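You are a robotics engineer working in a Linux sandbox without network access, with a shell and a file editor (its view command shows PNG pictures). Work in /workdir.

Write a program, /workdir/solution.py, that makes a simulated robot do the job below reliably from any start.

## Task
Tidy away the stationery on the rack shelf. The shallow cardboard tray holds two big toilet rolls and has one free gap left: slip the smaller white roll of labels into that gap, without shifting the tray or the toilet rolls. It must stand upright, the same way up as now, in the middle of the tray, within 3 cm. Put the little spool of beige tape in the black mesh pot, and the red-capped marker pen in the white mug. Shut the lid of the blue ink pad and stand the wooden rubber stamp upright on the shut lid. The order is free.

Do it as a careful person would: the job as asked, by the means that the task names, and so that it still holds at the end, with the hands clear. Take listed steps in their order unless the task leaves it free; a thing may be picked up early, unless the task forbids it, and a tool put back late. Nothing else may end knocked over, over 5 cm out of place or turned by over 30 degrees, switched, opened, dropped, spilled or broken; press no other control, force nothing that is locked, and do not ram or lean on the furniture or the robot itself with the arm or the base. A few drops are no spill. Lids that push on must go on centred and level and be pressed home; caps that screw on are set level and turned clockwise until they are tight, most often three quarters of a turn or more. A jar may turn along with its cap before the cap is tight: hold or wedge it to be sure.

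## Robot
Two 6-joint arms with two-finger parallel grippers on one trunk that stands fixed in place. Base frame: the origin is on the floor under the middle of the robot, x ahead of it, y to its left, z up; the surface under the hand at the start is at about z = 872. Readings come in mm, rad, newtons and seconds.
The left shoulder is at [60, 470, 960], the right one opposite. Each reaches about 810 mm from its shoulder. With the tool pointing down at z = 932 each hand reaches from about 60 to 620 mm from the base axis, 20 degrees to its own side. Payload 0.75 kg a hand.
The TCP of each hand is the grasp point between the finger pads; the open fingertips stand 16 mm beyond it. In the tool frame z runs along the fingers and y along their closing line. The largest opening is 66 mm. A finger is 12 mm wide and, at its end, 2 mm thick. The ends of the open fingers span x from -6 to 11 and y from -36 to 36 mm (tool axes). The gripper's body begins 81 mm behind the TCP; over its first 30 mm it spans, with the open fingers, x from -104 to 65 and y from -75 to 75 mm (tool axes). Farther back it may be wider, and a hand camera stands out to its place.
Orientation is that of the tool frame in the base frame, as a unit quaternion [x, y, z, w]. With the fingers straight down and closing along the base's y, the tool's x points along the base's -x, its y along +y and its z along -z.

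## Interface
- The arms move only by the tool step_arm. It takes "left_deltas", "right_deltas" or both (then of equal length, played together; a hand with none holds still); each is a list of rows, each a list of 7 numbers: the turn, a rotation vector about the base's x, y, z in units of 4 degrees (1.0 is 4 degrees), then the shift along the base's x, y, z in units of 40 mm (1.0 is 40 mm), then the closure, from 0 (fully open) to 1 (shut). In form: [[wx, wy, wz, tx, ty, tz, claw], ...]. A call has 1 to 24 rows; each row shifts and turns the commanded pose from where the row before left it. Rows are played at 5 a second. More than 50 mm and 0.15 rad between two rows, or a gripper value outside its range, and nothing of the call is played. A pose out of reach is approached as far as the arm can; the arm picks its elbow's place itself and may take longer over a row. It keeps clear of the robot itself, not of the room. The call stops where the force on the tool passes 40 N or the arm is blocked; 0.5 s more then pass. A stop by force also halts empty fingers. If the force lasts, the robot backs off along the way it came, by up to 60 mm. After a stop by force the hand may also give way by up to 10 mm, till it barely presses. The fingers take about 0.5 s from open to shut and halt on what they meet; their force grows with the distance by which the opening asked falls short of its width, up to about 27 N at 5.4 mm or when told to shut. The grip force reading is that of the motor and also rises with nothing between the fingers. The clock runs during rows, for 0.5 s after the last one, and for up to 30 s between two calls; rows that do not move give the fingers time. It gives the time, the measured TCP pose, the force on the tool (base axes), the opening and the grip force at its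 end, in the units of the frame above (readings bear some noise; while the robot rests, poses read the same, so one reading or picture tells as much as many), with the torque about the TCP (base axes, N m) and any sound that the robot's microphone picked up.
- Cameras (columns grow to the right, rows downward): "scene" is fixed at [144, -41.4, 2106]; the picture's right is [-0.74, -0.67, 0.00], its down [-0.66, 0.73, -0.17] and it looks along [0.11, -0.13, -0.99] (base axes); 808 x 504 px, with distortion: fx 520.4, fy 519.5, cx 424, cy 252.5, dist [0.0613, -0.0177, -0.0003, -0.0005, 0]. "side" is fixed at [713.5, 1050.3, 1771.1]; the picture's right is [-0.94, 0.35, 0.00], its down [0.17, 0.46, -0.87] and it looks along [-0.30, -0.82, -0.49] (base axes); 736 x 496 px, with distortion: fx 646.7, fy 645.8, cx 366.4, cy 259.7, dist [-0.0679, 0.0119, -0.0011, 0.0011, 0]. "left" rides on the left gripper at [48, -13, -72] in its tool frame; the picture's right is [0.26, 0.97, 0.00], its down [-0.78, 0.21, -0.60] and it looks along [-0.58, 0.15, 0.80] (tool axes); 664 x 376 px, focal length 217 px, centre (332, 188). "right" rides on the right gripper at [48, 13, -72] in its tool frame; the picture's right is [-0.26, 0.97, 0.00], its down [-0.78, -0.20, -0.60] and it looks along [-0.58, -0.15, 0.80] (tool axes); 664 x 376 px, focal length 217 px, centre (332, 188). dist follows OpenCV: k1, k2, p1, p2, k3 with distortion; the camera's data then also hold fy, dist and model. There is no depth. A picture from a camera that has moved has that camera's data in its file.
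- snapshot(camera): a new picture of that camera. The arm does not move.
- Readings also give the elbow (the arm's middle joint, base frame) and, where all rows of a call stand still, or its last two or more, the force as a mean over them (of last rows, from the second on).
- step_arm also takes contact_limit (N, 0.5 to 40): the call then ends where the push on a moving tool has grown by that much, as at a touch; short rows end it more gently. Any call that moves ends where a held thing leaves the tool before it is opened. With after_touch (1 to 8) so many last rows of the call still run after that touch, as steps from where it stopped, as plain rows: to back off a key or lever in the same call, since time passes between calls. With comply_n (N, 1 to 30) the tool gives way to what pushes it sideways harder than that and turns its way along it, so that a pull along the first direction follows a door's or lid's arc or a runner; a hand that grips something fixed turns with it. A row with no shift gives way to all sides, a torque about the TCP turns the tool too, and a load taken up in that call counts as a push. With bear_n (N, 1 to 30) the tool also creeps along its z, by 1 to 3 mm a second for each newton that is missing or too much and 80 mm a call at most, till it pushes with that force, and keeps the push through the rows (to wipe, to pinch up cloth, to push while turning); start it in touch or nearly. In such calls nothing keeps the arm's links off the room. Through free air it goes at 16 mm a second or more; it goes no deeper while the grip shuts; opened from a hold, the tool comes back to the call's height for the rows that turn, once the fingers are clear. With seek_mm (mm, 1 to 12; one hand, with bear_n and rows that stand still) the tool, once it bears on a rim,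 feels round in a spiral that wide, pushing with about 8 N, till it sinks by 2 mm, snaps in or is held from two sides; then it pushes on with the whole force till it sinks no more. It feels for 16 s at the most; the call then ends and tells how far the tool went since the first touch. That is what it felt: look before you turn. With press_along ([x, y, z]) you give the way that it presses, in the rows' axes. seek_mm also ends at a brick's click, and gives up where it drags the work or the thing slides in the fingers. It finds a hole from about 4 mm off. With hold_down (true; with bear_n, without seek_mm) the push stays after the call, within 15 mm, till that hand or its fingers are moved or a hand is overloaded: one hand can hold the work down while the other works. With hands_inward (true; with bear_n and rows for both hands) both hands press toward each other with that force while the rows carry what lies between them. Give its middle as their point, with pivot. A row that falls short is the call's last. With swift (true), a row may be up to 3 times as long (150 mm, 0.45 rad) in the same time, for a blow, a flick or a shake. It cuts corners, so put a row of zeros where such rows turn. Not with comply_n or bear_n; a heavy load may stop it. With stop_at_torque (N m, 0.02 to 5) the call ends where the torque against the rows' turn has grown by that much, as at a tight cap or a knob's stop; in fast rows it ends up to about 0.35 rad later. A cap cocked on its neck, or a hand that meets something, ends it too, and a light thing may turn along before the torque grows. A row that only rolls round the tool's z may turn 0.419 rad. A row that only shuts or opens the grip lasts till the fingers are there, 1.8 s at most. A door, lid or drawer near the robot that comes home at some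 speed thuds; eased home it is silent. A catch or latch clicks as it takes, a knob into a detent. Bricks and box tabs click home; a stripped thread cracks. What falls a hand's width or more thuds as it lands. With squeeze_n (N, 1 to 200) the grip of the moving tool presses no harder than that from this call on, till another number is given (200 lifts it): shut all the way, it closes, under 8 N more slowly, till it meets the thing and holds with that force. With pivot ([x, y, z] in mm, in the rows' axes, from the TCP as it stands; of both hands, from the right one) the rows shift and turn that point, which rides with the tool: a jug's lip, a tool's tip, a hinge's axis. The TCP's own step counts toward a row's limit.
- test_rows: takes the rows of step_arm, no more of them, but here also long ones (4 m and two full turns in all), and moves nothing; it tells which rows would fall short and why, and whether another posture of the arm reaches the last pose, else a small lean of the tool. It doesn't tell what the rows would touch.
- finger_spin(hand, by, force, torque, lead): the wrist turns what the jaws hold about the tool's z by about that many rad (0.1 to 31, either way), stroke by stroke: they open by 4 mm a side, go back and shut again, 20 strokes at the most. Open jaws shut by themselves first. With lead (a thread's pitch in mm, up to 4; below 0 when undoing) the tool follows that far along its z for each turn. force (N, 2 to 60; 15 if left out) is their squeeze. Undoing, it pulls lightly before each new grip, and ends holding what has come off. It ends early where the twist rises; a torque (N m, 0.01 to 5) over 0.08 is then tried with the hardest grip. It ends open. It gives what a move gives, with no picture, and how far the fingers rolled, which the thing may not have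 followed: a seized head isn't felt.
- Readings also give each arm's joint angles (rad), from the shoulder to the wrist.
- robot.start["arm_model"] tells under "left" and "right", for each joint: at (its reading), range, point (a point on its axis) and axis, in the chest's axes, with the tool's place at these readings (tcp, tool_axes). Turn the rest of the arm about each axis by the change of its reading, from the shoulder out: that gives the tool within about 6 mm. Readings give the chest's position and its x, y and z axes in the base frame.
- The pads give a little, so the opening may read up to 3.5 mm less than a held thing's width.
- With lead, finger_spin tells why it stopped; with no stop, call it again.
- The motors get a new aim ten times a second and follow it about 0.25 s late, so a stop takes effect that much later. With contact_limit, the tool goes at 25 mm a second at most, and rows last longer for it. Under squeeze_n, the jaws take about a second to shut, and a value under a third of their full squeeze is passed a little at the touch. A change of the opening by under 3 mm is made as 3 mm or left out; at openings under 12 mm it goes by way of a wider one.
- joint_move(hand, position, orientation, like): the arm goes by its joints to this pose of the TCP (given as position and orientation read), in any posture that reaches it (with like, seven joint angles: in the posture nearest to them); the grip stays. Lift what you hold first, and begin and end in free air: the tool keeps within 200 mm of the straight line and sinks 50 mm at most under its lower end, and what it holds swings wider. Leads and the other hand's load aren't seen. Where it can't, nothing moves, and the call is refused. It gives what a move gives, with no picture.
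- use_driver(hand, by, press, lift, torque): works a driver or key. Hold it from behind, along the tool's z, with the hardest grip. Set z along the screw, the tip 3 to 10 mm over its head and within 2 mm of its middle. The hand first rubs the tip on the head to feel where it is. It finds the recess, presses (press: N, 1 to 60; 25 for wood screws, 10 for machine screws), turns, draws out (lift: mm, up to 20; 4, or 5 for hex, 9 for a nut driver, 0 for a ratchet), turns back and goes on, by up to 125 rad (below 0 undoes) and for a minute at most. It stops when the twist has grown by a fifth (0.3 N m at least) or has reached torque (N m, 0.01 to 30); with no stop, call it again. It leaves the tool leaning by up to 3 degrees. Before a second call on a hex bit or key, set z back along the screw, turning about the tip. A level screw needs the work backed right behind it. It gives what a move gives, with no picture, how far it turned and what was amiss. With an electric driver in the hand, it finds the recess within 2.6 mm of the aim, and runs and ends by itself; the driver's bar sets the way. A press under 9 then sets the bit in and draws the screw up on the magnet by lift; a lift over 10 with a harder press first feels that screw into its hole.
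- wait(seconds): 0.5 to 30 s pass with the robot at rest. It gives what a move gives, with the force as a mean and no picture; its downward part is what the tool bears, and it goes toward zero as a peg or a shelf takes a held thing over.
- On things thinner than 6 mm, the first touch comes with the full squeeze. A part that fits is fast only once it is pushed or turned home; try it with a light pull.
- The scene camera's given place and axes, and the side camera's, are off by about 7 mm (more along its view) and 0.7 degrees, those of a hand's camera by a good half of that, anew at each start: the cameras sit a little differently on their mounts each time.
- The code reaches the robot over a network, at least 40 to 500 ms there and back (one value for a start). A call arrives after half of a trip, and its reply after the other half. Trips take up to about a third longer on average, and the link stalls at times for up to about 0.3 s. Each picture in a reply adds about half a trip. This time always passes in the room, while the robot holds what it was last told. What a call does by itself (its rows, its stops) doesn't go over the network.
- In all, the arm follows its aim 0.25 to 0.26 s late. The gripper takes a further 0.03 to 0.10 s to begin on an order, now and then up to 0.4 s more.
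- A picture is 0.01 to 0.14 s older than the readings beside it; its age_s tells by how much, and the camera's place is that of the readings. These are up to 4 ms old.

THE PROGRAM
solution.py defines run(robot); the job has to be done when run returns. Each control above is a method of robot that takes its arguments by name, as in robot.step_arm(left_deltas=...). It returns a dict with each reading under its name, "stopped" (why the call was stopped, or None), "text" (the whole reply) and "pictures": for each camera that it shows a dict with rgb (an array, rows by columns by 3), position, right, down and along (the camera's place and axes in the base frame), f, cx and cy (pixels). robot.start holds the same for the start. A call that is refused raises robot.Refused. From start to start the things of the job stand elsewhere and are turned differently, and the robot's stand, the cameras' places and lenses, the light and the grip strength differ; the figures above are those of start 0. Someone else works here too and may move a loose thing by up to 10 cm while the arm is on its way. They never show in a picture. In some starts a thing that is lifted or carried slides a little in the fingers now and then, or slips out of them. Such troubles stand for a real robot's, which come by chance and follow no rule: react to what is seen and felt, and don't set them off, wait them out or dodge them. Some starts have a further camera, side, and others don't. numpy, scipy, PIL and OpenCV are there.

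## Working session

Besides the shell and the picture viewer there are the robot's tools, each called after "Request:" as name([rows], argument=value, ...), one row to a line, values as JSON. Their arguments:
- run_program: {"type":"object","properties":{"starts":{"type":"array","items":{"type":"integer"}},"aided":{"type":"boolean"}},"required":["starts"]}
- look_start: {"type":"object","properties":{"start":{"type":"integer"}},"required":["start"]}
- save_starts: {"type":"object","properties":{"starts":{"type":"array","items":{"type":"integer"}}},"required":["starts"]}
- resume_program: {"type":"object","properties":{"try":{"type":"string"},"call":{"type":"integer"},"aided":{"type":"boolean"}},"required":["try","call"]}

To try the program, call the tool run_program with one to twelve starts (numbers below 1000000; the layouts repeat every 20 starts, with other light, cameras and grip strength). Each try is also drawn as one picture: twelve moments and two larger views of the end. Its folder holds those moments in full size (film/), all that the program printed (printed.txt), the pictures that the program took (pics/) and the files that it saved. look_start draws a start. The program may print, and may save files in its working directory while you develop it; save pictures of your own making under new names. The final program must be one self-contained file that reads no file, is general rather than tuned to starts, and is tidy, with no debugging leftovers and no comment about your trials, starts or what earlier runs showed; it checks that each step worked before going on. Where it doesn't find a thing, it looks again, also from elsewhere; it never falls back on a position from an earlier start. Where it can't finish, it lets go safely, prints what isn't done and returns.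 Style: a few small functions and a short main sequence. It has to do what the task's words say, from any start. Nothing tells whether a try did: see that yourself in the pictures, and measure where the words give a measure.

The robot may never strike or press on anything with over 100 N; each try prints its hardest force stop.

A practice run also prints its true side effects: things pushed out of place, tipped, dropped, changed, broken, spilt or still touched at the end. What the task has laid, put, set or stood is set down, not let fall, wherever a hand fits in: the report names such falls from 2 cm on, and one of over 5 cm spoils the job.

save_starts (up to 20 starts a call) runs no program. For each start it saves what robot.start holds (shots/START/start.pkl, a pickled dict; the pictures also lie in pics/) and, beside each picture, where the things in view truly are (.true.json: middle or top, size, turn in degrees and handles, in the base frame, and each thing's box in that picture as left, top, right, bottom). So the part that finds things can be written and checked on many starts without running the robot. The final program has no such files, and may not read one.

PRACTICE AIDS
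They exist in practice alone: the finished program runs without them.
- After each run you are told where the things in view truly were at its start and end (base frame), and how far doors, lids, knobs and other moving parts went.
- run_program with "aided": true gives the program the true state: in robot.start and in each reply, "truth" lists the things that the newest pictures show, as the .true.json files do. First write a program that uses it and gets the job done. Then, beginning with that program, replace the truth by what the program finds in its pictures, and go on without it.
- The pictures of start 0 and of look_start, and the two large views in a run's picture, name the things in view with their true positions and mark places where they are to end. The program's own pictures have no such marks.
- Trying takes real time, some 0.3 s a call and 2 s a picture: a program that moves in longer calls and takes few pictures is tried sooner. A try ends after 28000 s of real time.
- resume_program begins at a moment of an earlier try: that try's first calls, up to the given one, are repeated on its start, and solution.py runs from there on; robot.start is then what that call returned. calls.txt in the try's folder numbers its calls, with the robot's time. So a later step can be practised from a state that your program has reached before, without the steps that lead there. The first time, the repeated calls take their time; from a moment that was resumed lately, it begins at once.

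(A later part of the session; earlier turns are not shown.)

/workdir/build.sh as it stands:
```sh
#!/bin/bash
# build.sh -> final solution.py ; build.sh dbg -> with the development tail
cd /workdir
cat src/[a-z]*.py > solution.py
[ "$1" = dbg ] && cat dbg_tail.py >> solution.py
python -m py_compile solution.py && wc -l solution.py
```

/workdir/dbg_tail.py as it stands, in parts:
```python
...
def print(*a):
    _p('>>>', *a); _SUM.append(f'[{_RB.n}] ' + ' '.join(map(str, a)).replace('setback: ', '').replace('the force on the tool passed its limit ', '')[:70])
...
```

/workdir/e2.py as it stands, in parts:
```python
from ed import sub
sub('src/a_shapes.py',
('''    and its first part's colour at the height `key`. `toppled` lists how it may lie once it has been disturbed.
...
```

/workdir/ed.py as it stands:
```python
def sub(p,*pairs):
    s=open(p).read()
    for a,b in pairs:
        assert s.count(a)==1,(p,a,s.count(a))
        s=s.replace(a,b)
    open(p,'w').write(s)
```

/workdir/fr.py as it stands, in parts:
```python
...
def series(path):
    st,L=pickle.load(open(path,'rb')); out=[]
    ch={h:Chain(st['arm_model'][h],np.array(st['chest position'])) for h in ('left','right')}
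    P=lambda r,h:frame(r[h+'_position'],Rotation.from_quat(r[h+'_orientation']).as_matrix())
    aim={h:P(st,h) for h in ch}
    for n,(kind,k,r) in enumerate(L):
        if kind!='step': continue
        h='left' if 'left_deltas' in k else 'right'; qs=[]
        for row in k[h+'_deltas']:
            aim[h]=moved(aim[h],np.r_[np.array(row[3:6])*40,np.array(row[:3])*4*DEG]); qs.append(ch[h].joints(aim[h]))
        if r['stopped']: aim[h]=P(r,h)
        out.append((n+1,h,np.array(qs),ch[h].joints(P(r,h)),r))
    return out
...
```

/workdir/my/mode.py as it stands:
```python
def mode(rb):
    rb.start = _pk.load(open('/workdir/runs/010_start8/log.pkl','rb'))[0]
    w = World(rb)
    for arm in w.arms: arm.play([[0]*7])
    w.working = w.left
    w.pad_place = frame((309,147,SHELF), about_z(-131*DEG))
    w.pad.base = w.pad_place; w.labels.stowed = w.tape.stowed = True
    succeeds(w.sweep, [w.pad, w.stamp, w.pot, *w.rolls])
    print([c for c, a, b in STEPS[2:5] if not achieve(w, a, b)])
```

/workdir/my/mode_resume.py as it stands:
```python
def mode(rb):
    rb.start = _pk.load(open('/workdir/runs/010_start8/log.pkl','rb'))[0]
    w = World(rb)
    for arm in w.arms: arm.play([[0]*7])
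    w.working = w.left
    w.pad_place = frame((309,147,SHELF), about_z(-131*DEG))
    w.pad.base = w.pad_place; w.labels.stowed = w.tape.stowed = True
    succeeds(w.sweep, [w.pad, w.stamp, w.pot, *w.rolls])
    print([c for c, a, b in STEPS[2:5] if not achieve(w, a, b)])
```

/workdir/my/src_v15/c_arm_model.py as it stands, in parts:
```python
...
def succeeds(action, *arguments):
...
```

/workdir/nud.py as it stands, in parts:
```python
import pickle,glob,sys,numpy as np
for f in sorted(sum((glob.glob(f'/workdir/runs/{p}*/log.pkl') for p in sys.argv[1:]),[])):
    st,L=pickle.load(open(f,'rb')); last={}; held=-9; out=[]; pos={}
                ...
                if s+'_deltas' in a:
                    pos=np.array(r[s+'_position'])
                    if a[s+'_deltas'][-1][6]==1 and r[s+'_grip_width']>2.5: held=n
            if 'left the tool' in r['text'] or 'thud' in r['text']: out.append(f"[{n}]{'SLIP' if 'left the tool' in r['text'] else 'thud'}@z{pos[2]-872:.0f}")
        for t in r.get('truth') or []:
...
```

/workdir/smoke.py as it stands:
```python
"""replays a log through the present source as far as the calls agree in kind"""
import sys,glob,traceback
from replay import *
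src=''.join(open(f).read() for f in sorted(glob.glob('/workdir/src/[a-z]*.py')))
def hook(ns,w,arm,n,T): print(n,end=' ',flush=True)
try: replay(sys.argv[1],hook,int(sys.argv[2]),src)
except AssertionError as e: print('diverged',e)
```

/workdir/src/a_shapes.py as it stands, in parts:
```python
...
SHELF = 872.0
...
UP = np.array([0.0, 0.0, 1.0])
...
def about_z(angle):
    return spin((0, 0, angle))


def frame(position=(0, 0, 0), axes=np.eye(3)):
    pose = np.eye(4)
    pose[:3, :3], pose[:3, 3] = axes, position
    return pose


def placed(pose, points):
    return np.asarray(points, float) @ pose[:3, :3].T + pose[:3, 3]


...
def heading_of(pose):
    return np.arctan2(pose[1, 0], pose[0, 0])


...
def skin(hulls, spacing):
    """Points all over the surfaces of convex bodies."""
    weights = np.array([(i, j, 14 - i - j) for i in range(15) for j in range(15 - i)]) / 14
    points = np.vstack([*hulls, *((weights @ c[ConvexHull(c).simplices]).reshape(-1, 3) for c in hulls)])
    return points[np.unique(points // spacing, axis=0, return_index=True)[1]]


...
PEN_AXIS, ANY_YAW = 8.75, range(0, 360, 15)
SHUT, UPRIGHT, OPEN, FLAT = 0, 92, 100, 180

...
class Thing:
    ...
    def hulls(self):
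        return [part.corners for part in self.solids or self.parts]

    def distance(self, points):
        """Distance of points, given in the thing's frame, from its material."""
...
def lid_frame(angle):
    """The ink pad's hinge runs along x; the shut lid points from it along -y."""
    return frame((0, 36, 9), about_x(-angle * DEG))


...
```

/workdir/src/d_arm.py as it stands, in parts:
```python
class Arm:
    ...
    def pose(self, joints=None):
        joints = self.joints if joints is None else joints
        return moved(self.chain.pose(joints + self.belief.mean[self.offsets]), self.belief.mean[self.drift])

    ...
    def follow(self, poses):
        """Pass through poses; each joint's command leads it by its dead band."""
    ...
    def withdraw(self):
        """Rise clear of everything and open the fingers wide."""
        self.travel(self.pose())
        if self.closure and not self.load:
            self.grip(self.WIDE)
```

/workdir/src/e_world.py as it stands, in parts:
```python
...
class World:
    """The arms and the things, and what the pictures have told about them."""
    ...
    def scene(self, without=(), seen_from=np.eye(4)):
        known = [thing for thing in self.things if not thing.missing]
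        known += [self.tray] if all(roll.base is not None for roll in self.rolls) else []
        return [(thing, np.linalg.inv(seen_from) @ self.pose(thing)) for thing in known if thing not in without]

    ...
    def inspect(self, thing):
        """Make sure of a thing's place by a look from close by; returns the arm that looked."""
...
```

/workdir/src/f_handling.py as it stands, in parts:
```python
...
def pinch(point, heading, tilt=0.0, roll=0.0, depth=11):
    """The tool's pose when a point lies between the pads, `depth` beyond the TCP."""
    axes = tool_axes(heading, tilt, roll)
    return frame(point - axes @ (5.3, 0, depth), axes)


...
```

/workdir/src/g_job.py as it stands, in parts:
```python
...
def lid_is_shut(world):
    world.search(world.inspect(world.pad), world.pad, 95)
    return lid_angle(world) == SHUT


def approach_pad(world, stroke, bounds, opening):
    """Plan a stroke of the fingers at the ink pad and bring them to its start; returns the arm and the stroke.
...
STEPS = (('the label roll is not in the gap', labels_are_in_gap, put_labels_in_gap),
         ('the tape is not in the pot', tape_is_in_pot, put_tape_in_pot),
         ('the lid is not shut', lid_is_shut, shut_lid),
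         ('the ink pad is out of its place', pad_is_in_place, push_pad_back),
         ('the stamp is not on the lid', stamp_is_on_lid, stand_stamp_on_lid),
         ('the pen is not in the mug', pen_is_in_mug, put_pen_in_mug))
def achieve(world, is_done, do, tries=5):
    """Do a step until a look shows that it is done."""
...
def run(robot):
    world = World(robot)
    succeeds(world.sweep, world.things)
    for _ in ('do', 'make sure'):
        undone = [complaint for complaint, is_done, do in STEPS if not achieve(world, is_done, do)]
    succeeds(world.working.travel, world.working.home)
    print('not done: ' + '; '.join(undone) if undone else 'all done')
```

```bash
cd /workdir && cat > my/mode_pad.py <<'E'
def mode(rb):
    w = World(rb)
    succeeds(w.sweep, w.things); lid_is_shut(w)
    def tr(tag):
        arm = w.inspect(w.pad); T = {t['name']: t for t in rb.truth}
        print(tag, T['ink pad']['centre'][:2], T['ink pad']['yaw'], T['ink pad lid']['now'], 'aim', w.pad_place[:2,3].round(), round(np.degrees(heading_of(w.pad_place))))
    def stroke(values):
        tips = [placed(w.pose(w.pad) @ lid_frame(a), (0, -58, -2)) for a in np.linspace(78, 135, 11)]
        return [pinch(tip + 5 * np.sin(values[1]) * UP, *values, depth=16) for tip in tips], 20 * values[1]
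    arm, poses = approach_pad(w, stroke, [(-np.pi, np.pi), (0, 0.7), (-np.pi, np.pi)], 0)
    arm.follow(poses); arm.withdraw()
    true_place = w.pad_place; rng = np.random.default_rng(int(true_place[0,3]))
    for _ in range(200):
        a = rng.uniform(0, 7); p = frame(true_place[:3,3] + 80*np.array([np.cos(a), np.sin(a), 0]), about_z(rng.uniform(-.45,.45)) @ true_place[:3,:3])
        pts = placed(p, skin(w.pad.hulls(), 8))
        if pts[:,0].min() > 200 and all(o.distance(placed(np.linalg.inv(q), pts)).min() > 15 for o, q in w.scene([w.pad]) + [(w.rack, frame(SHELF*UP))]): break
    w.pad_place = p; tr('flat')
    achieve(w, *STEPS[2][1:]); tr('shut')
    achieve(w, *STEPS[3][1:]); tr('away')
    w.pad_place = true_place
    achieve(w, *STEPS[3][1:]); tr('back')
E
cp my/mode_pad.py my/mode.py; ./build.sh dbg
```

```text
1319 solution.py
```

Request:
run_program(starts=[1,6,15], aided=true)

```text
start 1: the program ran to its end; ended at 213 s after 91 calls; force stops 0; side effects: none; picture: runs/019_start1/film.png
truly, at the start (base frame, mm): label roll middle [266.0, -322.0, 898.0], turned -175.0 degrees; delivery tray top [470.0, -282.0, 876.0], turned -90.0 degrees; tape roll on its spool middle [341.0, -112.0, 893.0], turned 55.0 degrees; pen pot middle [537.0, -21.0, 921.0], turned -53.0 degrees; marker pen middle [387.0, -517.0, 881.0], turned -22.0 degrees; mug middle [569.0, -531.0, 919.0], turned -52.0 degrees; ink pad lid middle [346.0, 79.0, 916.0], turned to 100.2 degrees (shut 0.0, open 180.0); rubber stamp middle [426.0, -100.0, 911.0], turned 9.0 degrees; ink pad middle [367.0, 123.0, 879.0], turned 154.0 degrees; toilet roll middle [470.0, -192.0, 925.0], turned -90.0 degrees; toilet roll middle [470.0, -372.0, 925.0],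 turned -90.0 degrees; cardboard tray middle [470.0, -282.0, 887.0], turned -90.0 degrees; family pad pack middle [619.0, 253.0, 924.0], turned -93.0 degrees
truly, at the end (base frame, mm): label roll middle [266.0, -322.0, 898.0], turned -175.0 degrees; tape roll on its spool middle [341.0, -112.0, 893.0], turned 55.0 degrees; pen pot middle [537.0, -21.0, 921.0], turned -53.0 degrees; marker pen middle [387.0, -517.0, 881.0], turned -22.0 degrees; mug middle [569.0, -531.0, 919.0], turned -52.0 degrees; ink pad lid middle [369.0, 124.0, 887.0], turned to -0.0 degrees (shut 0.0, open 180.0); rubber stamp middle [426.0, -100.0, 911.0], turned 9.0 degrees; ink pad middle [369.0, 124.0, 879.0], turned 154.0 degrees; toilet roll middle [470.0, -372.0, 925.0], turned -90.0 degrees; family pad pack middle [619.0, 253.0, 924.0], turned -93.0 degrees; night pad pack middle [675.0, 55.0, 912.0], turned -87.0 degrees; toilet roll middle [470.0, -192.0, 925.0], turned -90.0 degrees; cardboard tray middle [470.0, -282.0, 887.0], turned -90.0 degrees; family pad pack middle [701.0, 254.0, 924.0], turned -91.0 degrees; night pad pack middle [741.0, 48.0, 912.0], turned -89.0 degrees; long pad pack middle [659.0, -139.0, 913.0], turned -92.0 degrees
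truly, parts that move: ink pad lid turns from 0 (shut) to 180 (open) degrees: 100.2 at the start, -0 to 180 on the way, -0 at the end; bench scale tare button slides from 0 (shut) to 2 (open) mm: -0 at the start, -0 to -0 on the way, -0 at the end; scanner power switch turns from -10 (shut) to 10 (open) degrees: -10 at the start, -10 to -10 on the way, -10 at the end
[31] flat [367.0, 123.0] 154.0 180.0 aim [410. 189.] 160; [71] shut [407.0, 195.0] 158.0 -0.0 aim [410. 189.] 160; [73] away [407.0, 195.0] 158.0 -0.0 aim [410. 189.] 160; [91] back [369.0, 124.0] 154.0 -0.0 aim [367. 121.] 154 | real 207

start 6: the program ran to its end; ended at 368 s after 151 calls; force stops 0; side effects: none; picture: runs/019_start6/film.png
truly, at the start (base frame, mm): label roll middle [340.0, -343.0, 898.0], turned 94.0 degrees; delivery tray top [470.0, -314.0, 876.0], turned -90.0 degrees; tape roll on its spool middle [274.0, -203.0, 893.0], turned 37.0 degrees; pen pot middle [540.0, -62.0, 921.0], turned -112.0 degrees; marker pen middle [405.0, -551.0, 881.0], turned -83.0 degrees; mug middle [497.0, -558.0, 919.0], turned 109.0 degrees; ink pad lid middle [358.0, 71.0, 916.0], turned to 100.2 degrees (shut 0.0, open 180.0); rubber stamp middle [303.0, -54.0, 911.0], turned 4.0 degrees; ink pad middle [367.0, 23.0, 879.0], turned 11.0 degrees; toilet roll middle [470.0, -224.0, 925.0], turned -90.0 degrees; toilet roll middle [470.0, -404.0, 925.0], turned -90.0 degrees; cardboard tray middle [470.0, -314.0, 887.0], turned -90.0 degrees; day pad pack middle [660.0, -315.0, 914.0], turned -87.0 degrees; long pad pack middle [659.0, -171.0, 913.0], turned -92.0 degrees
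truly, at the end (base frame, mm): label roll middle [340.0, -343.0, 898.0], turned 94.0 degrees; delivery tray top [470.0, -314.0, 876.0], turned -90.0 degrees; tape roll on its spool middle [274.0, -203.0, 893.0], turned 37.0 degrees; pen pot middle [540.0, -62.0, 921.0], turned -112.0 degrees; marker pen middle [405.0, -551.0, 881.0], turned -83.0 degrees; mug middle [497.0, -558.0, 919.0], turned 109.0 degrees; ink pad lid middle [358.0, 21.0, 887.0], turned to -0.0 degrees (shut 0.0, open 180.0); rubber stamp middle [303.0, -54.0, 911.0], turned 4.0 degrees; ink pad middle [358.0, 21.0, 879.0], turned 13.0 degrees; toilet roll middle [470.0, -404.0, 925.0], turned -90.0 degrees; toilet roll middle [470.0, -224.0, 925.0], turned -90.0 degrees; family pad pack middle [619.0, 221.0, 924.0], turned -93.0 degrees; night pad pack middle [675.0, 24.0, 912.0], turned -87.0 degrees; cardboard tray middle [470.0, -314.0, 887.0], turned -90.0 degrees; long pad pack middle [659.0, -171.0, 913.0], turned -92.0 degrees; night pad pack middle [741.0, 15.0, 912.0], turned -89.0 degrees
truly, parts that move: ink pad lid turns from 0 (shut) to 180 (open) degrees: 100.2 at the start, -0 to 180 on the way, -0 at the end
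[24] flat [367.0, 23.0] 11.0 180.0 aim [438.  55.] 21; [130] shut [440.0, 52.0] 19.0 -0.0 aim [438.  55.] 21; [132] away [440.0, 52.0] 19.0 -0.0 aim [438.  55.] 21; [151] back [358.0, 21.0] 13.0 -0.0 aim [364.  25.] 11 | real 328

start 15: the program ran to its end; ended at 288 s after 105 calls; force stops 0; side effects: none; picture: runs/019_start15/film.png
truly, at the start (base frame, mm): label roll middle [342.0, -298.0, 898.0], turned 86.0 degrees; delivery tray top [470.0, -278.0, 876.0], turned -90.0 degrees; tape roll on its spool middle [256.0, -177.0, 893.0], turned 90.0 degrees; pen pot middle [539.0, -48.0, 921.0], turned -143.0 degrees; marker pen middle [307.0, -468.0, 881.0], turned 128.0 degrees; mug middle [571.0, -518.0, 919.0], turned -54.0 degrees; ink pad lid middle [379.0, 27.0, 916.0], turned to 100.2 degrees (shut 0.0, open 180.0); rubber stamp middle [342.0, -172.0, 911.0], turned 146.0 degrees; ink pad middle [359.0, 72.0, 879.0], turned -155.0 degrees; toilet roll middle [470.0, -368.0, 925.0], turned -90.0 degrees; toilet roll middle [470.0, -188.0, 925.0], turned -90.0 degrees; cardboard tray middle [470.0, -278.0, 887.0], turned -90.0 degrees
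truly, at the end (base frame, mm): label roll middle [342.0, -298.0, 898.0], turned 86.0 degrees; delivery tray top [470.0, -278.0, 876.0], turned -90.0 degrees; tape roll on its spool middle [256.0, -177.0, 893.0], turned 90.0 degrees; pen pot middle [539.0, -48.0, 921.0], turned -143.0 degrees; marker pen middle [307.0, -468.0, 881.0], turned 128.0 degrees; mug middle [571.0, -518.0, 919.0], turned -54.0 degrees; ink pad lid middle [338.0, 68.0, 887.0], turned to -0.0 degrees (shut 0.0, open 180.0); rubber stamp middle [342.0, -172.0, 911.0], turned 146.0 degrees; ink pad middle [338.0, 68.0, 879.0], turned -155.0 degrees; toilet roll middle [470.0, -188.0, 925.0], turned -90.0 degrees; toilet roll middle [470.0, -368.0, 925.0], turned -90.0 degrees; night pad pack middle [675.0, 60.0, 912.0], turned -87.0 degrees; family pad pack middle [619.0, 257.0, 924.0], turned -93.0 degrees; cardboard tray middle [470.0, -278.0, 887.0], turned -90.0 degrees; long pad pack middle [659.0, -134.0, 913.0], turned -92.0 degrees; night pad pack middle [741.0, 51.0, 912.0], turned -89.0 degrees
truly, parts that move: ink pad lid turns from 0 (shut) to 180 (open) degrees: 100.2 at the start, -0 to 180 on the way, -0 at the end
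[25] flat [359.0, 72.0] -155.0 180.0 aim [326.  -5.] -172; [85] shut [332.0, -5.0] -172.0 -0.0 aim [326.  -5.] -172; [87] away [332.0, -5.0] -172.0 -0.0 aim [326.  -5.] -172; [105] back [338.0, 68.0] -155.0 -0.0 aim [355.  69.] -155 | real 259
```

```bash
cd /workdir && for s in 6 15; do echo == $s; grep -v '^        T' runs/019_start$s/dbg.txt | grep -v settle | sed -n '/>>> flat/,/>>> shut/p' | cut -c1-110 | sed -E 's/toil [^ ]* ?//g; s/mesh [^ ]* ?//g; s/mark [^ ]* ?//g;s/stam [^ ]* ?//g;s/labe [^ ]* ?//g;s/tape [^ ]* ?//g'; done; python - <<'E'
import pickle
for s in (6,15):
    st,L=pickle.load(open(f'/workdir/runs/019_start{s}/log.pkl','rb')); last=None
    for n,(k,a,r) in enumerate(L,1):
        T={t['name']:t for t in r.get('truth') or []}
        if 'ink pad' in T and 'ink pad lid' in T:
            c=(T['ink pad']['centre'],T['ink pad']['yaw'],T['ink pad lid']['now'])
            if c!=last: print(s,n,c); last=c
E
```

```text
== 6
>>> flat [367.0, 23.0] 11.0 180.0 aim [438.  55.] 21
[26] l3 [ 368.   47. 1041.] w66 1s: ink  .45/1.0@100 
      plan 994.8 [-0.33, 0.16, 0.16, 1.0, -0.36]
      plan 58.2 [-0.97, 0.74, -0.48, 1.0, -0.89]
   [29] grip 16 -> 16.0
[32] l3 [296. 115. 958.] w16 0s: ink  .82/.5@180
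[34] l3 [296. 113. 932.] w16 0s: ink  .81/.4@180
[36] l3 [297. 113. 901.] w16 0s: ink  .83/.4@180
   [40] grip 0 -> 2.0
   [42] grip 16 -> 16.0
   [46] grip 66.0 -> 65.9
[48] l3 [ 418.   57. 1042.] w66 1s: ink  .45/1.0@92 
      plan 3073.0 [-0.61, 0.19, 0.16, 0.98, -0.37]
      plan 58.3 [-0.44, 0.15, -0.49, 1.0, -0.89]
   [50] grip 16 -> 16.0
[52] l3 [427. 156. 956.] w16 1s: ink  .78/.4@180
[54] l3 [427. 154. 931.] w16 1s: ink  .79/.4@180
[56] l3 [427. 154. 904.] w16 1s: ink  .81/.4@180
   [60] grip 0 -> 2.0
   [62] grip 16 -> 16.0
   [66] grip 66.0 -> 65.9
[68] l3 [ 420.   60. 1040.] w66 1s: ink  .53/1.0@92 
      plan 3087.8 [-0.7, 0.46, 0.16, 0.89, -0.36]
      plan 63.8 [-0.41, -0.59, -0.82, 1.0, -0.81]
   [70] grip 16 -> 16.0
[73] l3 [426. 155. 955.] w16 1s: ink  .87/1.0@180 
[75] l3 [428. 153. 934.] w16 1s: ink  .89/.8@180 
[77] l3 [428. 154. 904.] w16 2s: ink  .70/.7@180 
   [81] grip 0 -> 2.0
   [83] grip 16 -> 16.0
   [86] grip 66.0 -> 65.9
[88] l3 [ 425.   68. 1040.] w66 1s: ink  .54/1.0@92 
      plan 15.1 [-0.02, 0.14, -0.6, 1.0, -0.02]
      plan 59.2 [-0.56, 0.26, -0.94, 0.99, -0.66]
   [91] grip 16 -> 16.0
[94] r2 [ 397.   99. 1003.] w16 1s: ink  .70/.5@100
[97] r2 [398.  98. 979.] w16 0s: ink  .72/.5@100
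[99] r2 [398.  99. 948.] w16 1s: ink  .69/.4@100
   [102] grip 0 -> 2.0
   [104] grip 16 -> 16.0
   [108] grip 66.0 -> 65.9
[112] l3 [ 437.   77. 1038.] w66 1s: ink  .53/1.0@92 
      plan 239.3 [0.81, 0.68, -0.34]
      plan 6.4 [-1.08, 0.19, -2.92]
   [115] grip 0 -> 0.0
[117] l3 [414. 132. 994.] w0 1s: ink  .78/.7@100
[119] l3 [415. 129. 969.] w0 1s: ink  .76/.7@100
[121] l3 [414. 129. 937.] w0 0s: ink  .72/.6@100
   [122] t=308.6 heard: thud
   [126] grip 66.0 -> 65.9
[128] l3 [ 420.   58. 1044.] w66 1s: ink  .77/1.0@0 
[130] l3 [ 421.   55. 1043.] w66 1s: ink  .77/1.0@0 
>>> shut [440.0, 52.0] 19.0 -0.0 aim [438.  55.] 21
== 15
>>> flat [359.0, 72.0] -155.0 180.0 aim [326.  -5.] -172
[27] l3 [ 351.   51. 1041.] w66 1s: ink  .50/1.0@100 
      plan 28.6 [0.43, -0.71, -0.56, 1.0, 0.48]
      plan 65.5 [0.3, 0.3, 0.02, 1.0, -0.34]
   [30] grip 16 -> 16.0
[32] r3 [344. -33. 962.] w16 1s: ink  .75/.7@180
[34] r3 [345. -34. 937.] w16 1s: ink  .75/.7@180
[36] r3 [346. -35. 906.] w16 1s: ink  .71/.7@180
   [39] grip 0 -> 2.1
   [41] grip 16 -> 16.0
   [45] grip 66.0 -> 65.9
[47] r3 [ 330.  -25. 1046.] w66 8s: ink  .89/1.0@100 
      plan 30.6 [0.19, 0.94, -0.7, 1.0, 0.4]
      plan 18.7 [-0.07, 0.48, -0.75, 1.0, -0.01]
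   [50] grip 16 -> 16.0
[52] l3 [ 383.    3. 1006.] w16 1s: ink  .81/.4@100 
[54] l3 [383.   6. 980.] w16 1s: ink  .81/.5@100 
[56] l3 [384.   6. 952.] w16 1s: ink  .81/.4@100 
   [59] grip 0 -> 1.9
   [61] grip 16 -> 16.0
   [64] grip 66.0 -> 65.9
[67] r3 [ 315.  -22. 1037.] w66 1s: ink  .89/1.0@92
      plan 2.3 [2.61, 0.0, -2.25]
      plan 23.7 [-1.11, 0.31, 0.32]
   [69] grip 0 -> 0.0
[71] r3 [335. -87. 990.] w0 1s: ink  .76/.6@92
[74] r3 [336. -85. 967.] w0 1s: ink  .75/.6@92
[76] r3 [337. -85. 940.] w0 1s: ink  .72/.5@92
   [77] t=224.7 heard: thud
   [81] grip 66.0 -> 65.9
[83] r3 [ 309.  -13. 1046.] w66 1s: ink  .81/1.0@0 
[85] r3 [ 309.  -15. 1039.] w66 1s: ink  .80/1.0@0 
>>> shut [332.0, -5.0] -172.0 -0.0 aim [326.  -5.] -172
6 1 ([367.0, 23.0, 879.0], 11.0, 100.2)
6 20 ([367.0, 23.0, 879.0], 11.0, 180.0)
6 37 ([368.0, 21.0, 879.0], 12.0, 180.0)
6 38 ([369.0, 21.0, 879.0], 12.0, 180.0)
6 40 ([369.0, 21.0, 879.0], 11.0, 180.0)
6 41 ([426.0, 41.0, 879.0], -30.0, 114.0)
6 42 ([426.0, 41.0, 879.0], -30.0, 180.0)
6 57 ([426.0, 40.0, 879.0], -30.0, 180.0)
6 60 ([425.0, 39.0, 879.0], -30.0, 180.0)
6 61 ([428.0, 40.0, 879.0], -29.0, 108.3)
6 62 ([428.0, 40.0, 879.0], -29.0, 137.7)
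6 63 ([428.0, 40.0, 879.0], -29.0, 180.0)
6 81 ([431.0, 39.0, 879.0], -28.0, 180.0)
6 82 ([434.0, 49.0, 879.0], -25.0, 95.4)
6 83 ([434.0, 49.0, 879.0], -25.0, 96.5)
6 100 ([434.0, 49.0, 879.0], -25.0, 98.8)
6 101 ([434.0, 49.0, 879.0], -25.0, 100.8)
6 102 ([434.0, 50.0, 879.0], -26.0, 100.8)
6 103 ([440.0, 53.0, 881.0], 19.0, 94.2)
6 104 ([440.0, 53.0, 879.0], 19.0, 98.2)
6 122 ([440.0, 53.0, 879.0], 19.0, -0.0)
6 123 ([441.0, 51.0, 879.0], 19.0, -0.0)
6 124 ([440.0, 52.0, 879.0], 19.0, -0.0)
6 144 ([358.0, 21.0, 879.0], 13.0, -0.0)
15 1 ([359.0, 72.0, 879.0], -155.0, 100.2)
15 19 ([359.0, 72.0, 879.0], -155.0, 180.0)
15 38 ([359.0, 74.0, 879.0], -155.0, 180.0)
15 39 ([359.0, 75.0, 879.0], -155.0, 180.0)
15 40 ([327.0, 1.0, 879.0], -144.0, 96.4)
15 41 ([328.0, 1.0, 879.0], -144.0, 98.4)
15 57 ([328.0, 1.0, 879.0], -144.0, 100.5)
15 58 ([328.0, 1.0, 879.0], -144.0, 101.8)
15 59 ([328.0, 1.0, 879.0], -144.0, 101.9)
15 60 ([332.0, -6.0, 879.0], -172.0, 93.7)
15 77 ([332.0, -6.0, 879.0], -172.0, -0.0)
15 78 ([332.0, -5.0, 879.0], -172.0, -0.0)
15 98 ([338.0, 67.0, 879.0], -155.0, -0.0)
15 99 ([338.0, 68.0, 879.0], -155.0, -0.0)
```

```bash
cd /workdir && rm my/mode.py && python - <<'E'
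from ed import sub
sub('src/a_shapes.py',("0, 92, 100, 180","0, 88, 100, 180"))
E
./build.sh dbg
```

```text
1319 solution.py
```

Request:
run_program(starts=[9,10,11,12,13,14], aided=true)

```text
start 9: the program ran to its end; ended at 469 s after 204 calls; force stops 0; side effects: none; picture: runs/020_start9/film.png
truly, at the start (base frame, mm): label roll middle [351.0, -288.0, 898.0], turned 152.0 degrees; delivery tray top [488.0, -250.0, 876.0], turned -90.0 degrees; tape roll on its spool middle [292.0, -182.0, 893.0], turned -174.0 degrees; pen pot middle [536.0, -17.0, 921.0], turned -125.0 degrees; marker pen middle [312.0, -447.0, 881.0], turned -171.0 degrees; mug middle [476.0, -497.0, 919.0], turned 29.0 degrees; ink pad lid middle [379.0, -1.0, 916.0], turned to 100.2 degrees (shut 0.0, open 180.0); rubber stamp middle [244.0, 1.0, 911.0], turned -93.0 degrees; ink pad middle [355.0, 42.0, 879.0], turned -151.0 degrees; toilet roll middle [488.0, -160.0, 925.0], turned -90.0 degrees; toilet roll middle [488.0, -340.0, 925.0], turned -90.0 degrees; cardboard tray middle [488.0, -250.0, 887.0], turned -90.0 degrees; family pad pack middle [637.0, 285.0, 924.0], turned -93.0 degrees
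truly, at the end (base frame, mm): label roll middle [471.0, -249.0, 902.0], turned -42.0 degrees; tape roll on its spool middle [542.0, -22.0, 896.0], turned -49.0 degrees; pen pot middle [536.0, -17.0, 921.0], turned -125.0 degrees; marker pen middle [460.0, -511.0, 946.0], turned 62.0 degrees; mug middle [476.0, -497.0, 919.0], turned 30.0 degrees; ink pad lid middle [355.0, 42.0, 887.0], turned to -0.0 degrees (shut 0.0, open 180.0); rubber stamp middle [354.0, 44.0, 928.0], turned -148.0 degrees; ink pad middle [355.0, 42.0, 879.0], turned -151.0 degrees; toilet roll middle [488.0, -340.0, 925.0], turned -90.0 degrees; cardboard tray middle [488.0, -250.0, 887.0], turned -90.0 degrees; toilet roll middle [488.0, -160.0, 925.0], turned -90.0 degrees
truly, parts that move: ink pad lid turns from 0 (shut) to 180 (open) degrees: 100.2 at the start, -0 to 100.2 on the way, -0 at the end; bench scale tare button slides from 0 (shut) to 2 (open) mm: -0 at the start, -0 to -0 on the way, -0 at the end; scanner power switch turns from -10 (shut) to 10 (open) degrees: -10 at the start, -10 to -10 on the way, -10 at the end
[204] all done | real 490

start 10: the program ran to its end; ended at 407 s after 203 calls; force stops 0; side effects: none; picture: runs/020_start10/film.png
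truly, at the start (base frame, mm): label roll middle [285.0, -286.0, 898.0], turned 98.0 degrees; delivery tray top [470.0, -268.0, 876.0], turned -90.0 degrees; tape roll on its spool middle [347.0, -170.0, 893.0], turned -17.0 degrees; pen pot middle [561.0, -28.0, 921.0], turned -132.0 degrees; marker pen middle [366.0, -577.0, 881.0], turned 40.0 degrees; mug middle [555.0, -593.0, 919.0], turned -52.0 degrees; ink pad lid middle [400.0, 124.0, 916.0], turned to 100.2 degrees (shut 0.0, open 180.0); rubber stamp middle [273.0, -106.0, 911.0], turned 9.0 degrees; ink pad middle [423.0, 167.0, 879.0], turned 152.0 degrees; toilet roll middle [470.0, -178.0, 925.0], turned -90.0 degrees; toilet roll middle [470.0, -358.0, 925.0], turned -90.0 degrees; cardboard tray middle [470.0, -268.0, 887.0], turned -90.0 degrees; family pad pack middle [619.0, 267.0, 924.0], turned -93.0 degrees
truly, at the end (base frame, mm): label roll middle [451.0, -266.0, 902.0], turned -89.0 degrees; tape roll on its spool middle [552.0, -26.0, 897.0], turned 67.0 degrees; pen pot middle [561.0, -28.0, 921.0], turned -132.0 degrees; marker pen middle [549.0, -598.0, 945.0], turned 102.0 degrees; mug middle [555.0, -593.0, 919.0], turned -52.0 degrees; ink pad lid middle [424.0, 167.0, 887.0], turned to -0.0 degrees (shut 0.0, open 180.0); rubber stamp middle [424.0, 167.0, 928.0], turned -29.0 degrees; ink pad middle [424.0, 167.0, 879.0], turned 152.0 degrees; toilet roll middle [470.0, -358.0, 925.0], turned -90.0 degrees; cardboard tray middle [470.0, -268.0, 887.0], turned -90.0 degrees; toilet roll middle [470.0, -178.0, 925.0], turned -90.0 degrees; family pad pack middle [619.0, 267.0, 924.0], turned -93.0 degrees
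truly, parts that move: ink pad lid turns from 0 (shut) to 180 (open) degrees: 100.2 at the start, -0 to 100.2 on the way, -0 at the end; bench scale tare button slides from 0 (shut) to 2 (open) mm: -0 at the start, -0 to -0 on the way, -0 at the end; scanner power switch turns from -10 (shut) to 10 (open) degrees: -10 at the start, -10 to -10 on the way, -10 at the end
[203] all done | real 448

start 11: the program ran to its end; ended at 449 s after 216 calls; force stops 0; side effects: none; picture: runs/020_start11/film.png
truly, at the start (base frame, mm): label roll middle [288.0, -326.0, 898.0], turned -5.0 degrees; delivery tray top [470.0, -287.0, 876.0], turned -90.0 degrees; tape roll on its spool middle [279.0, -206.0, 893.0], turned 46.0 degrees; pen pot middle [554.0, -54.0, 921.0], turned -63.0 degrees; marker pen middle [386.0, -529.0, 881.0], turned -160.0 degrees; mug middle [630.0, -514.0, 919.0], turned 95.0 degrees; ink pad lid middle [464.0, 118.0, 916.0], turned to 100.2 degrees (shut 0.0, open 180.0); rubber stamp middle [340.0, -110.0, 911.0], turned -168.0 degrees; ink pad middle [510.0, 137.0, 879.0], turned 112.0 degrees; toilet roll middle [470.0, -197.0, 925.0], turned -90.0 degrees; toilet roll middle [470.0, -377.0, 925.0], turned -90.0 degrees; cardboard tray middle [470.0, -287.0, 887.0], turned -90.0 degrees
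truly, at the end (base frame, mm): label roll middle [453.0, -287.0, 902.0], turned -93.0 degrees; tape roll on its spool middle [551.0, -63.0, 897.0], turned -92.0 degrees; pen pot middle [554.0, -54.0, 921.0], turned -63.0 degrees; marker pen middle [633.0, -530.0, 946.0], turned 9.0 degrees; mug middle [630.0, -514.0, 919.0], turned 95.0 degrees; ink pad lid middle [510.0, 137.0, 887.0], turned to -0.0 degrees (shut 0.0, open 180.0); rubber stamp middle [512.0, 138.0, 928.0], turned -70.0 degrees; ink pad middle [510.0, 137.0, 879.0], turned 112.0 degrees; toilet roll middle [470.0, -377.0, 925.0], turned -90.0 degrees; cardboard tray middle [470.0, -287.0, 887.0], turned -90.0 degrees; toilet roll middle [470.0, -197.0, 925.0], turned -90.0 degrees
truly, parts that move: ink pad lid turns from 0 (shut) to 180 (open) degrees: 100.2 at the start, -0 to 100.2 on the way, -0 at the end; bench scale tare button slides from 0 (shut) to 2 (open) mm: -0 at the start, -0 to -0 on the way, -0 at the end; soap pump slides from 0 (shut) to 13 (open) mm: -0 at the start, -0 to -0 on the way, -0 at the end; scanner power switch turns from -10 (shut) to 10 (open) degrees: -10 at the start, -10 to -10 on the way, -10 at the end
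[161] the marker pen has moved; [216] all done | real 458

start 12: the program ran to its end; ended at 412 s after 205 calls; force stops 0; side effects: none; picture: runs/020_start12/film.png
truly, at the start (base frame, mm): label roll middle [308.0, -351.0, 898.0], turned 34.0 degrees; delivery tray top [484.0, -316.0, 876.0], turned -90.0 degrees; tape roll on its spool middle [262.0, -215.0, 893.0], turned -155.0 degrees; pen pot middle [545.0, -57.0, 921.0], turned 105.0 degrees; marker pen middle [362.0, -638.0, 881.0], turned 87.0 degrees; mug middle [558.0, -643.0, 919.0], turned -46.0 degrees; ink pad lid middle [482.0, 62.0, 916.0], turned to 100.2 degrees (shut 0.0, open 180.0); rubber stamp middle [291.0, -40.0, 911.0], turned 164.0 degrees; ink pad middle [478.0, 111.0, 879.0], turned -175.0 degrees; toilet roll middle [483.0, -406.0, 925.0], turned -90.0 degrees; cardboard tray middle [484.0, -316.0, 887.0], turned -90.0 degrees; toilet roll middle [485.0, -226.0, 925.0], turned -90.0 degrees; day pad pack middle [660.0, -301.0, 914.0], turned -87.0 degrees
truly, at the end (base frame, mm): label roll middle [467.0, -316.0, 902.0], turned -52.0 degrees; tape roll on its spool middle [544.0, -65.0, 896.0], turned 66.0 degrees; pen pot middle [545.0, -57.0, 921.0], turned 105.0 degrees; marker pen middle [563.0, -637.0, 946.0], turned -13.0 degrees; mug middle [558.0, -643.0, 919.0], turned -46.0 degrees; ink pad lid middle [478.0, 111.0, 887.0], turned to -0.0 degrees (shut 0.0, open 180.0); rubber stamp middle [480.0, 111.0, 928.0], turned -175.0 degrees; ink pad middle [478.0, 111.0, 879.0], turned -175.0 degrees; toilet roll middle [483.0, -406.0, 925.0], turned -90.0 degrees; cardboard tray middle [484.0, -316.0, 887.0], turned -90.0 degrees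; toilet roll middle [485.0, -226.0, 925.0], turned -90.0 degrees
truly, parts that move: ink pad lid turns from 0 (shut) to 180 (open) degrees: 100.2 at the start, -0 to 100.2 on the way, -0 at the end; bench scale tare button slides from 0 (shut) to 2 (open) mm: -0 at the start, -0 to -0 on the way, -0 at the end; scanner power switch turns from -10 (shut) to 10 (open) degrees: -10 at the start, -10 to -10 on the way, -10 at the end
[205] all done | real 435

start 13: the program ran to its end; ended at 422 s after 213 calls; force stops 0; side effects: none; picture: runs/020_start13/film.png
truly, at the start (base frame, mm): label roll middle [363.0, -361.0, 898.0], turned -13.0 degrees; delivery tray top [514.0, -338.0, 876.0], turned -87.0 degrees; tape roll on its spool middle [307.0, -258.0, 893.0], turned 103.0 degrees; pen pot middle [582.0, -12.0, 921.0], turned 164.0 degrees; marker pen middle [301.0, -555.0, 881.0], turned 91.0 degrees; mug middle [502.0, -579.0, 919.0], turned -110.0 degrees; ink pad lid middle [401.0, 58.0, 916.0], turned to 100.2 degrees (shut 0.0, open 180.0); rubber stamp middle [350.0, -86.0, 911.0], turned 140.0 degrees; ink pad middle [439.0, 89.0, 879.0], turned 130.0 degrees; toilet roll middle [510.0, -248.0, 925.0], turned -87.0 degrees; toilet roll middle [518.0, -428.0, 925.0], turned -87.0 degrees; cardboard tray middle [514.0, -338.0, 887.0], turned -87.0 degrees
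truly, at the end (base frame, mm): label roll middle [499.0, -339.0, 902.0], turned -100.0 degrees; delivery tray top [514.0, -338.0, 876.0], turned -87.0 degrees; tape roll on its spool middle [574.0, -10.0, 896.0], turned -17.0 degrees; pen pot middle [582.0, -12.0, 921.0], turned 165.0 degrees; marker pen middle [508.0, -563.0, 946.0], turned 32.0 degrees; mug middle [502.0, -579.0, 919.0], turned -110.0 degrees; ink pad lid middle [439.0, 89.0, 887.0], turned to -0.0 degrees (shut 0.0, open 180.0); rubber stamp middle [441.0, 87.0, 928.0], turned 129.0 degrees; ink pad middle [439.0, 89.0, 879.0], turned 130.0 degrees; toilet roll middle [518.0, -428.0, 925.0], turned -87.0 degrees; cardboard tray middle [514.0, -338.0, 887.0], turned -87.0 degrees; toilet roll middle [510.0, -248.0, 925.0], turned -87.0 degrees
truly, parts that move: ink pad lid turns from 0 (shut) to 180 (open) degrees: 100.2 at the start, -0 to 100.2 on the way, -0 at the end; bench scale tare button slides from 0 (shut) to 2 (open) mm: -0 at the start, -0 to -0 on the way, -0 at the end
[213] all done | real 445

start 14: the program ran to its end; ended at 412 s after 220 calls; force stops 0; side effects: none; picture: runs/020_start14/film.png
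truly, at the start (base frame, mm): label roll middle [293.0, -306.0, 898.0], turned 34.0 degrees; delivery tray top [457.0, -262.0, 876.0], turned -95.0 degrees; tape roll on its spool middle [318.0, -171.0, 893.0], turned -159.0 degrees; pen pot middle [526.0, -30.0, 921.0], turned -90.0 degrees; marker pen middle [393.0, -521.0, 881.0], turned -172.0 degrees; mug middle [559.0, -592.0, 919.0], turned -133.0 degrees; ink pad lid middle [317.0, 70.0, 916.0], turned to 100.2 degrees (shut 0.0, open 180.0); rubber stamp middle [303.0, -81.0, 911.0], turned -76.0 degrees; ink pad middle [357.0, 98.0, 879.0], turned 125.0 degrees; toilet roll middle [464.0, -172.0, 925.0], turned -95.0 degrees; toilet roll middle [450.0, -352.0, 925.0], turned -95.0 degrees; cardboard tray middle [457.0, -262.0, 887.0], turned -95.0 degrees; family pad pack middle [595.0, 285.0, 924.0], turned -93.0 degrees; day pad pack middle [636.0, -251.0, 914.0], turned -87.0 degrees
truly, at the end (base frame, mm): label roll middle [441.0, -262.0, 902.0], turned 40.0 degrees; tape roll on its spool middle [531.0, -22.0, 896.0], turned -20.0 degrees; pen pot middle [527.0, -29.0, 921.0], turned -90.0 degrees; marker pen middle [568.0, -578.0, 946.0], turned -111.0 degrees; mug middle [559.0, -592.0, 919.0], turned -133.0 degrees; ink pad lid middle [358.0, 97.0, 887.0], turned to -0.0 degrees (shut 0.0, open 180.0); rubber stamp middle [362.0, 96.0, 928.0], turned -54.0 degrees; ink pad middle [358.0, 97.0, 879.0], turned 125.0 degrees; toilet roll middle [450.0, -352.0, 925.0], turned -95.0 degrees; cardboard tray middle [457.0, -262.0, 887.0], turned -95.0 degrees; toilet roll middle [464.0, -172.0, 925.0], turned -95.0 degrees; family pad pack middle [595.0, 285.0, 924.0], turned -93.0 degrees
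truly, parts that move: ink pad lid turns from 0 (shut) to 180 (open) degrees: 100.2 at the start, -0 to 100.2 on the way, -0 at the end; bench scale tare button slides from 0 (shut) to 2 (open) mm: -0 at the start, -0 to -0 on the way, -0 at the end; scanner power switch turns from -10 (shut) to 10 (open) degrees: -10 at the start, -10 to -10 on the way, -10 at the end
[71] the tape spool has slipped out of the fingers; [71] the tape spool has to be taken again; [160] the marker pen has slipped out of the fingers; [160] the marker pen has to be taken again; [220] all done | real 451
```

```bash
cd /workdir && cat > ev.py <<'E'
"""margins from aided logs: python ev.py RUNPREFIX..."""
import pickle,glob,sys,numpy as np
N={'label roll':'lab','tape roll on its spool':'tape','marker pen':'pen','rubber stamp':'stamp'}
for f in sorted(sum((glob.glob(f'/workdir/runs/{p}*/log.pkl') for p in sys.argv[1:]),[])):
    st,L=pickle.load(open(f,'rb')); T={}; out=[]; T0={}; held=None; hist=[]
    for n,(k,a,r,*_) in enumerate(L,1):
        prev=dict(T)
        for t in r.get('truth') or []:
            if 'centre' in t:
                key=t['name']+(str(int(t['centre'][1]>T0.get('cardboard tray',{'centre':[0,-300]})['centre'][1])) if t['name']=='toilet roll' else '')
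                T[key]=t; T0.setdefault(key,t)
        hist.append(dict(T))
        if k=='step':
            s='left' if 'left_deltas' in a else 'right'; c=a[s+'_deltas'][-1][6]; P=np.array(r[s+'_position'])
            if c==1 and r[s+'_grip_width']>2.5 and not held:
                name=min((x for x in N if x in T),key=lambda x:np.linalg.norm(T[x]['centre']-P)); held=(name,r['time'],P,n)
            elif held and 'left the tool' in r['text']:
                out.append(('slip',held[0],n,f"{r['time']-held[1]:.0f}s d{np.linalg.norm((P-held[2])[:2]):.0f} z{P[2]-872:.0f}",np.array(prev[held[0]]['centre']),held[2])); held=None
            elif held and c<1:
                out.append(('rel',held[0],n,prev[held[0]])); held=None
    txt=[]
    for o in out:
        later=hist[min(o[2]+6,len(hist)-1)][o[1]]
        if o[0]=='slip': txt.append(f"SLIP {N[o[1]]} {o[3]} -> {np.round(later['centre'])} tilt{later.get('tilt')} moved{np.linalg.norm((later['centre']-o[5])[:2]):.0f}")
        else: txt.append(f"{N[o[1]]} fall{o[3]['centre'][2]-later['centre'][2]:.0f}")
    mv=[f"{k[:9]} {np.linalg.norm(np.subtract(T[k]['centre'],T0[k]['centre'])):.0f}" for k in T if k not in N and k!='ink pad lid' and np.linalg.norm(np.subtract(T[k]['centre'],T0[k]['centre']))>1.5]
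    d=lambda a,b: np.linalg.norm(np.subtract(T[a]['centre'],T[b]['centre'])[:2])
    print(f.split('/')[-2],f"lab{d('label roll','cardboard tray'):.0f} st{d('rubber stamp','ink pad'):.0f}",'; '.join(txt),'| moved',*mv)
E
python ev.py 009_start3 010_start2 010_start8 015 020; python nud.py 020
```

```text
009_start3 lab18 st2 lab fall0; SLIP tape 25s d310 z99 -> [554. -47. 896.] tilt28 moved317; stamp fall0; pen fall7 | moved long pad  55 night pad 67 family pa 82
010_start2 lab12 st1 SLIP lab 5s d0 z182 -> [ 279. -363.  898.] tilt0 moved15; lab fall1; tape fall38; stamp fall0; pen fall3 | moved day pad p 71 long pad  110 night pad 66 family pa 82
010_start8 lab23 st70 lab fall0; tape fall0; SLIP tape 32s d277 z205 -> [335. -32. 892.] tilt152 moved139; tape fall35; stamp fall10; pen fall1 | moved ink pad 96 long pad  55 night pad 67
015_start5 lab17 st3 lab fall0; tape fall42; stamp fall1; pen fall4 | moved day pad p 71 family pa 82
015_start6 lab13 st2 lab fall0; tape fall40; stamp fall1; pen fall3 | moved night pad 67 family pa 82
015_start7 lab21 st4 lab fall0; tape fall36; stamp fall1; pen fall6 | moved day pad p 71 long pad  55 night pad 132 family pa 82
015_start8 lab18 st3 lab fall0; tape fall38; stamp fall1; SLIP pen 4s d2 z120 -> [ 305. -513.  881.] tilt0 moved41; pen fall3 | moved day pad p 71 long pad  55
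020_start10 lab19 st0 lab fall0; tape fall40; stamp fall1; pen fall4 | moved day pad p 71 night pad 67
020_start11 lab17 st2 lab fall0; tape fall37; stamp fall1; pen fall6 | moved day pad p 71 long pad  110 night pad 132 family pa 164
020_start12 lab17 st2 lab fall0; tape fall38; stamp fall1; pen fall6 | moved night pad 66 family pa 82
020_start13 lab15 st3 lab fall1; tape fall43; stamp fall0; pen fall4 | moved day pad p 71 long pad  55 night pad 66 family pa 82
020_start14 lab16 st4 lab fall0; SLIP tape 13s d254 z204 -> [531. -22. 896.] tilt152 moved256; stamp fall0; SLIP pen 4s d1 z127 -> [ 381. -525.  881.] tilt18 moved35; pen fall5 | moved day pad p 71 night pad 67
020_start9 lab17 st2 lab fall1; tape fall38; stamp fall1; pen fall7 | moved day pad p 71 night pad 66
020_start10 [96]thud@z36
020_start11 [105]thud@z33; [159-160]marker pe 51mm 0deg; [160-161]marker pe 9mm 1deg
020_start12 [96]thud@z35; [185-186]marker pe 19mm 100deg
020_start13 [103]thud@z35
020_start14 [71]SLIP@z204; [87]thud@z33; [160]SLIP@z127
020_start9 [99]thud@z34
```

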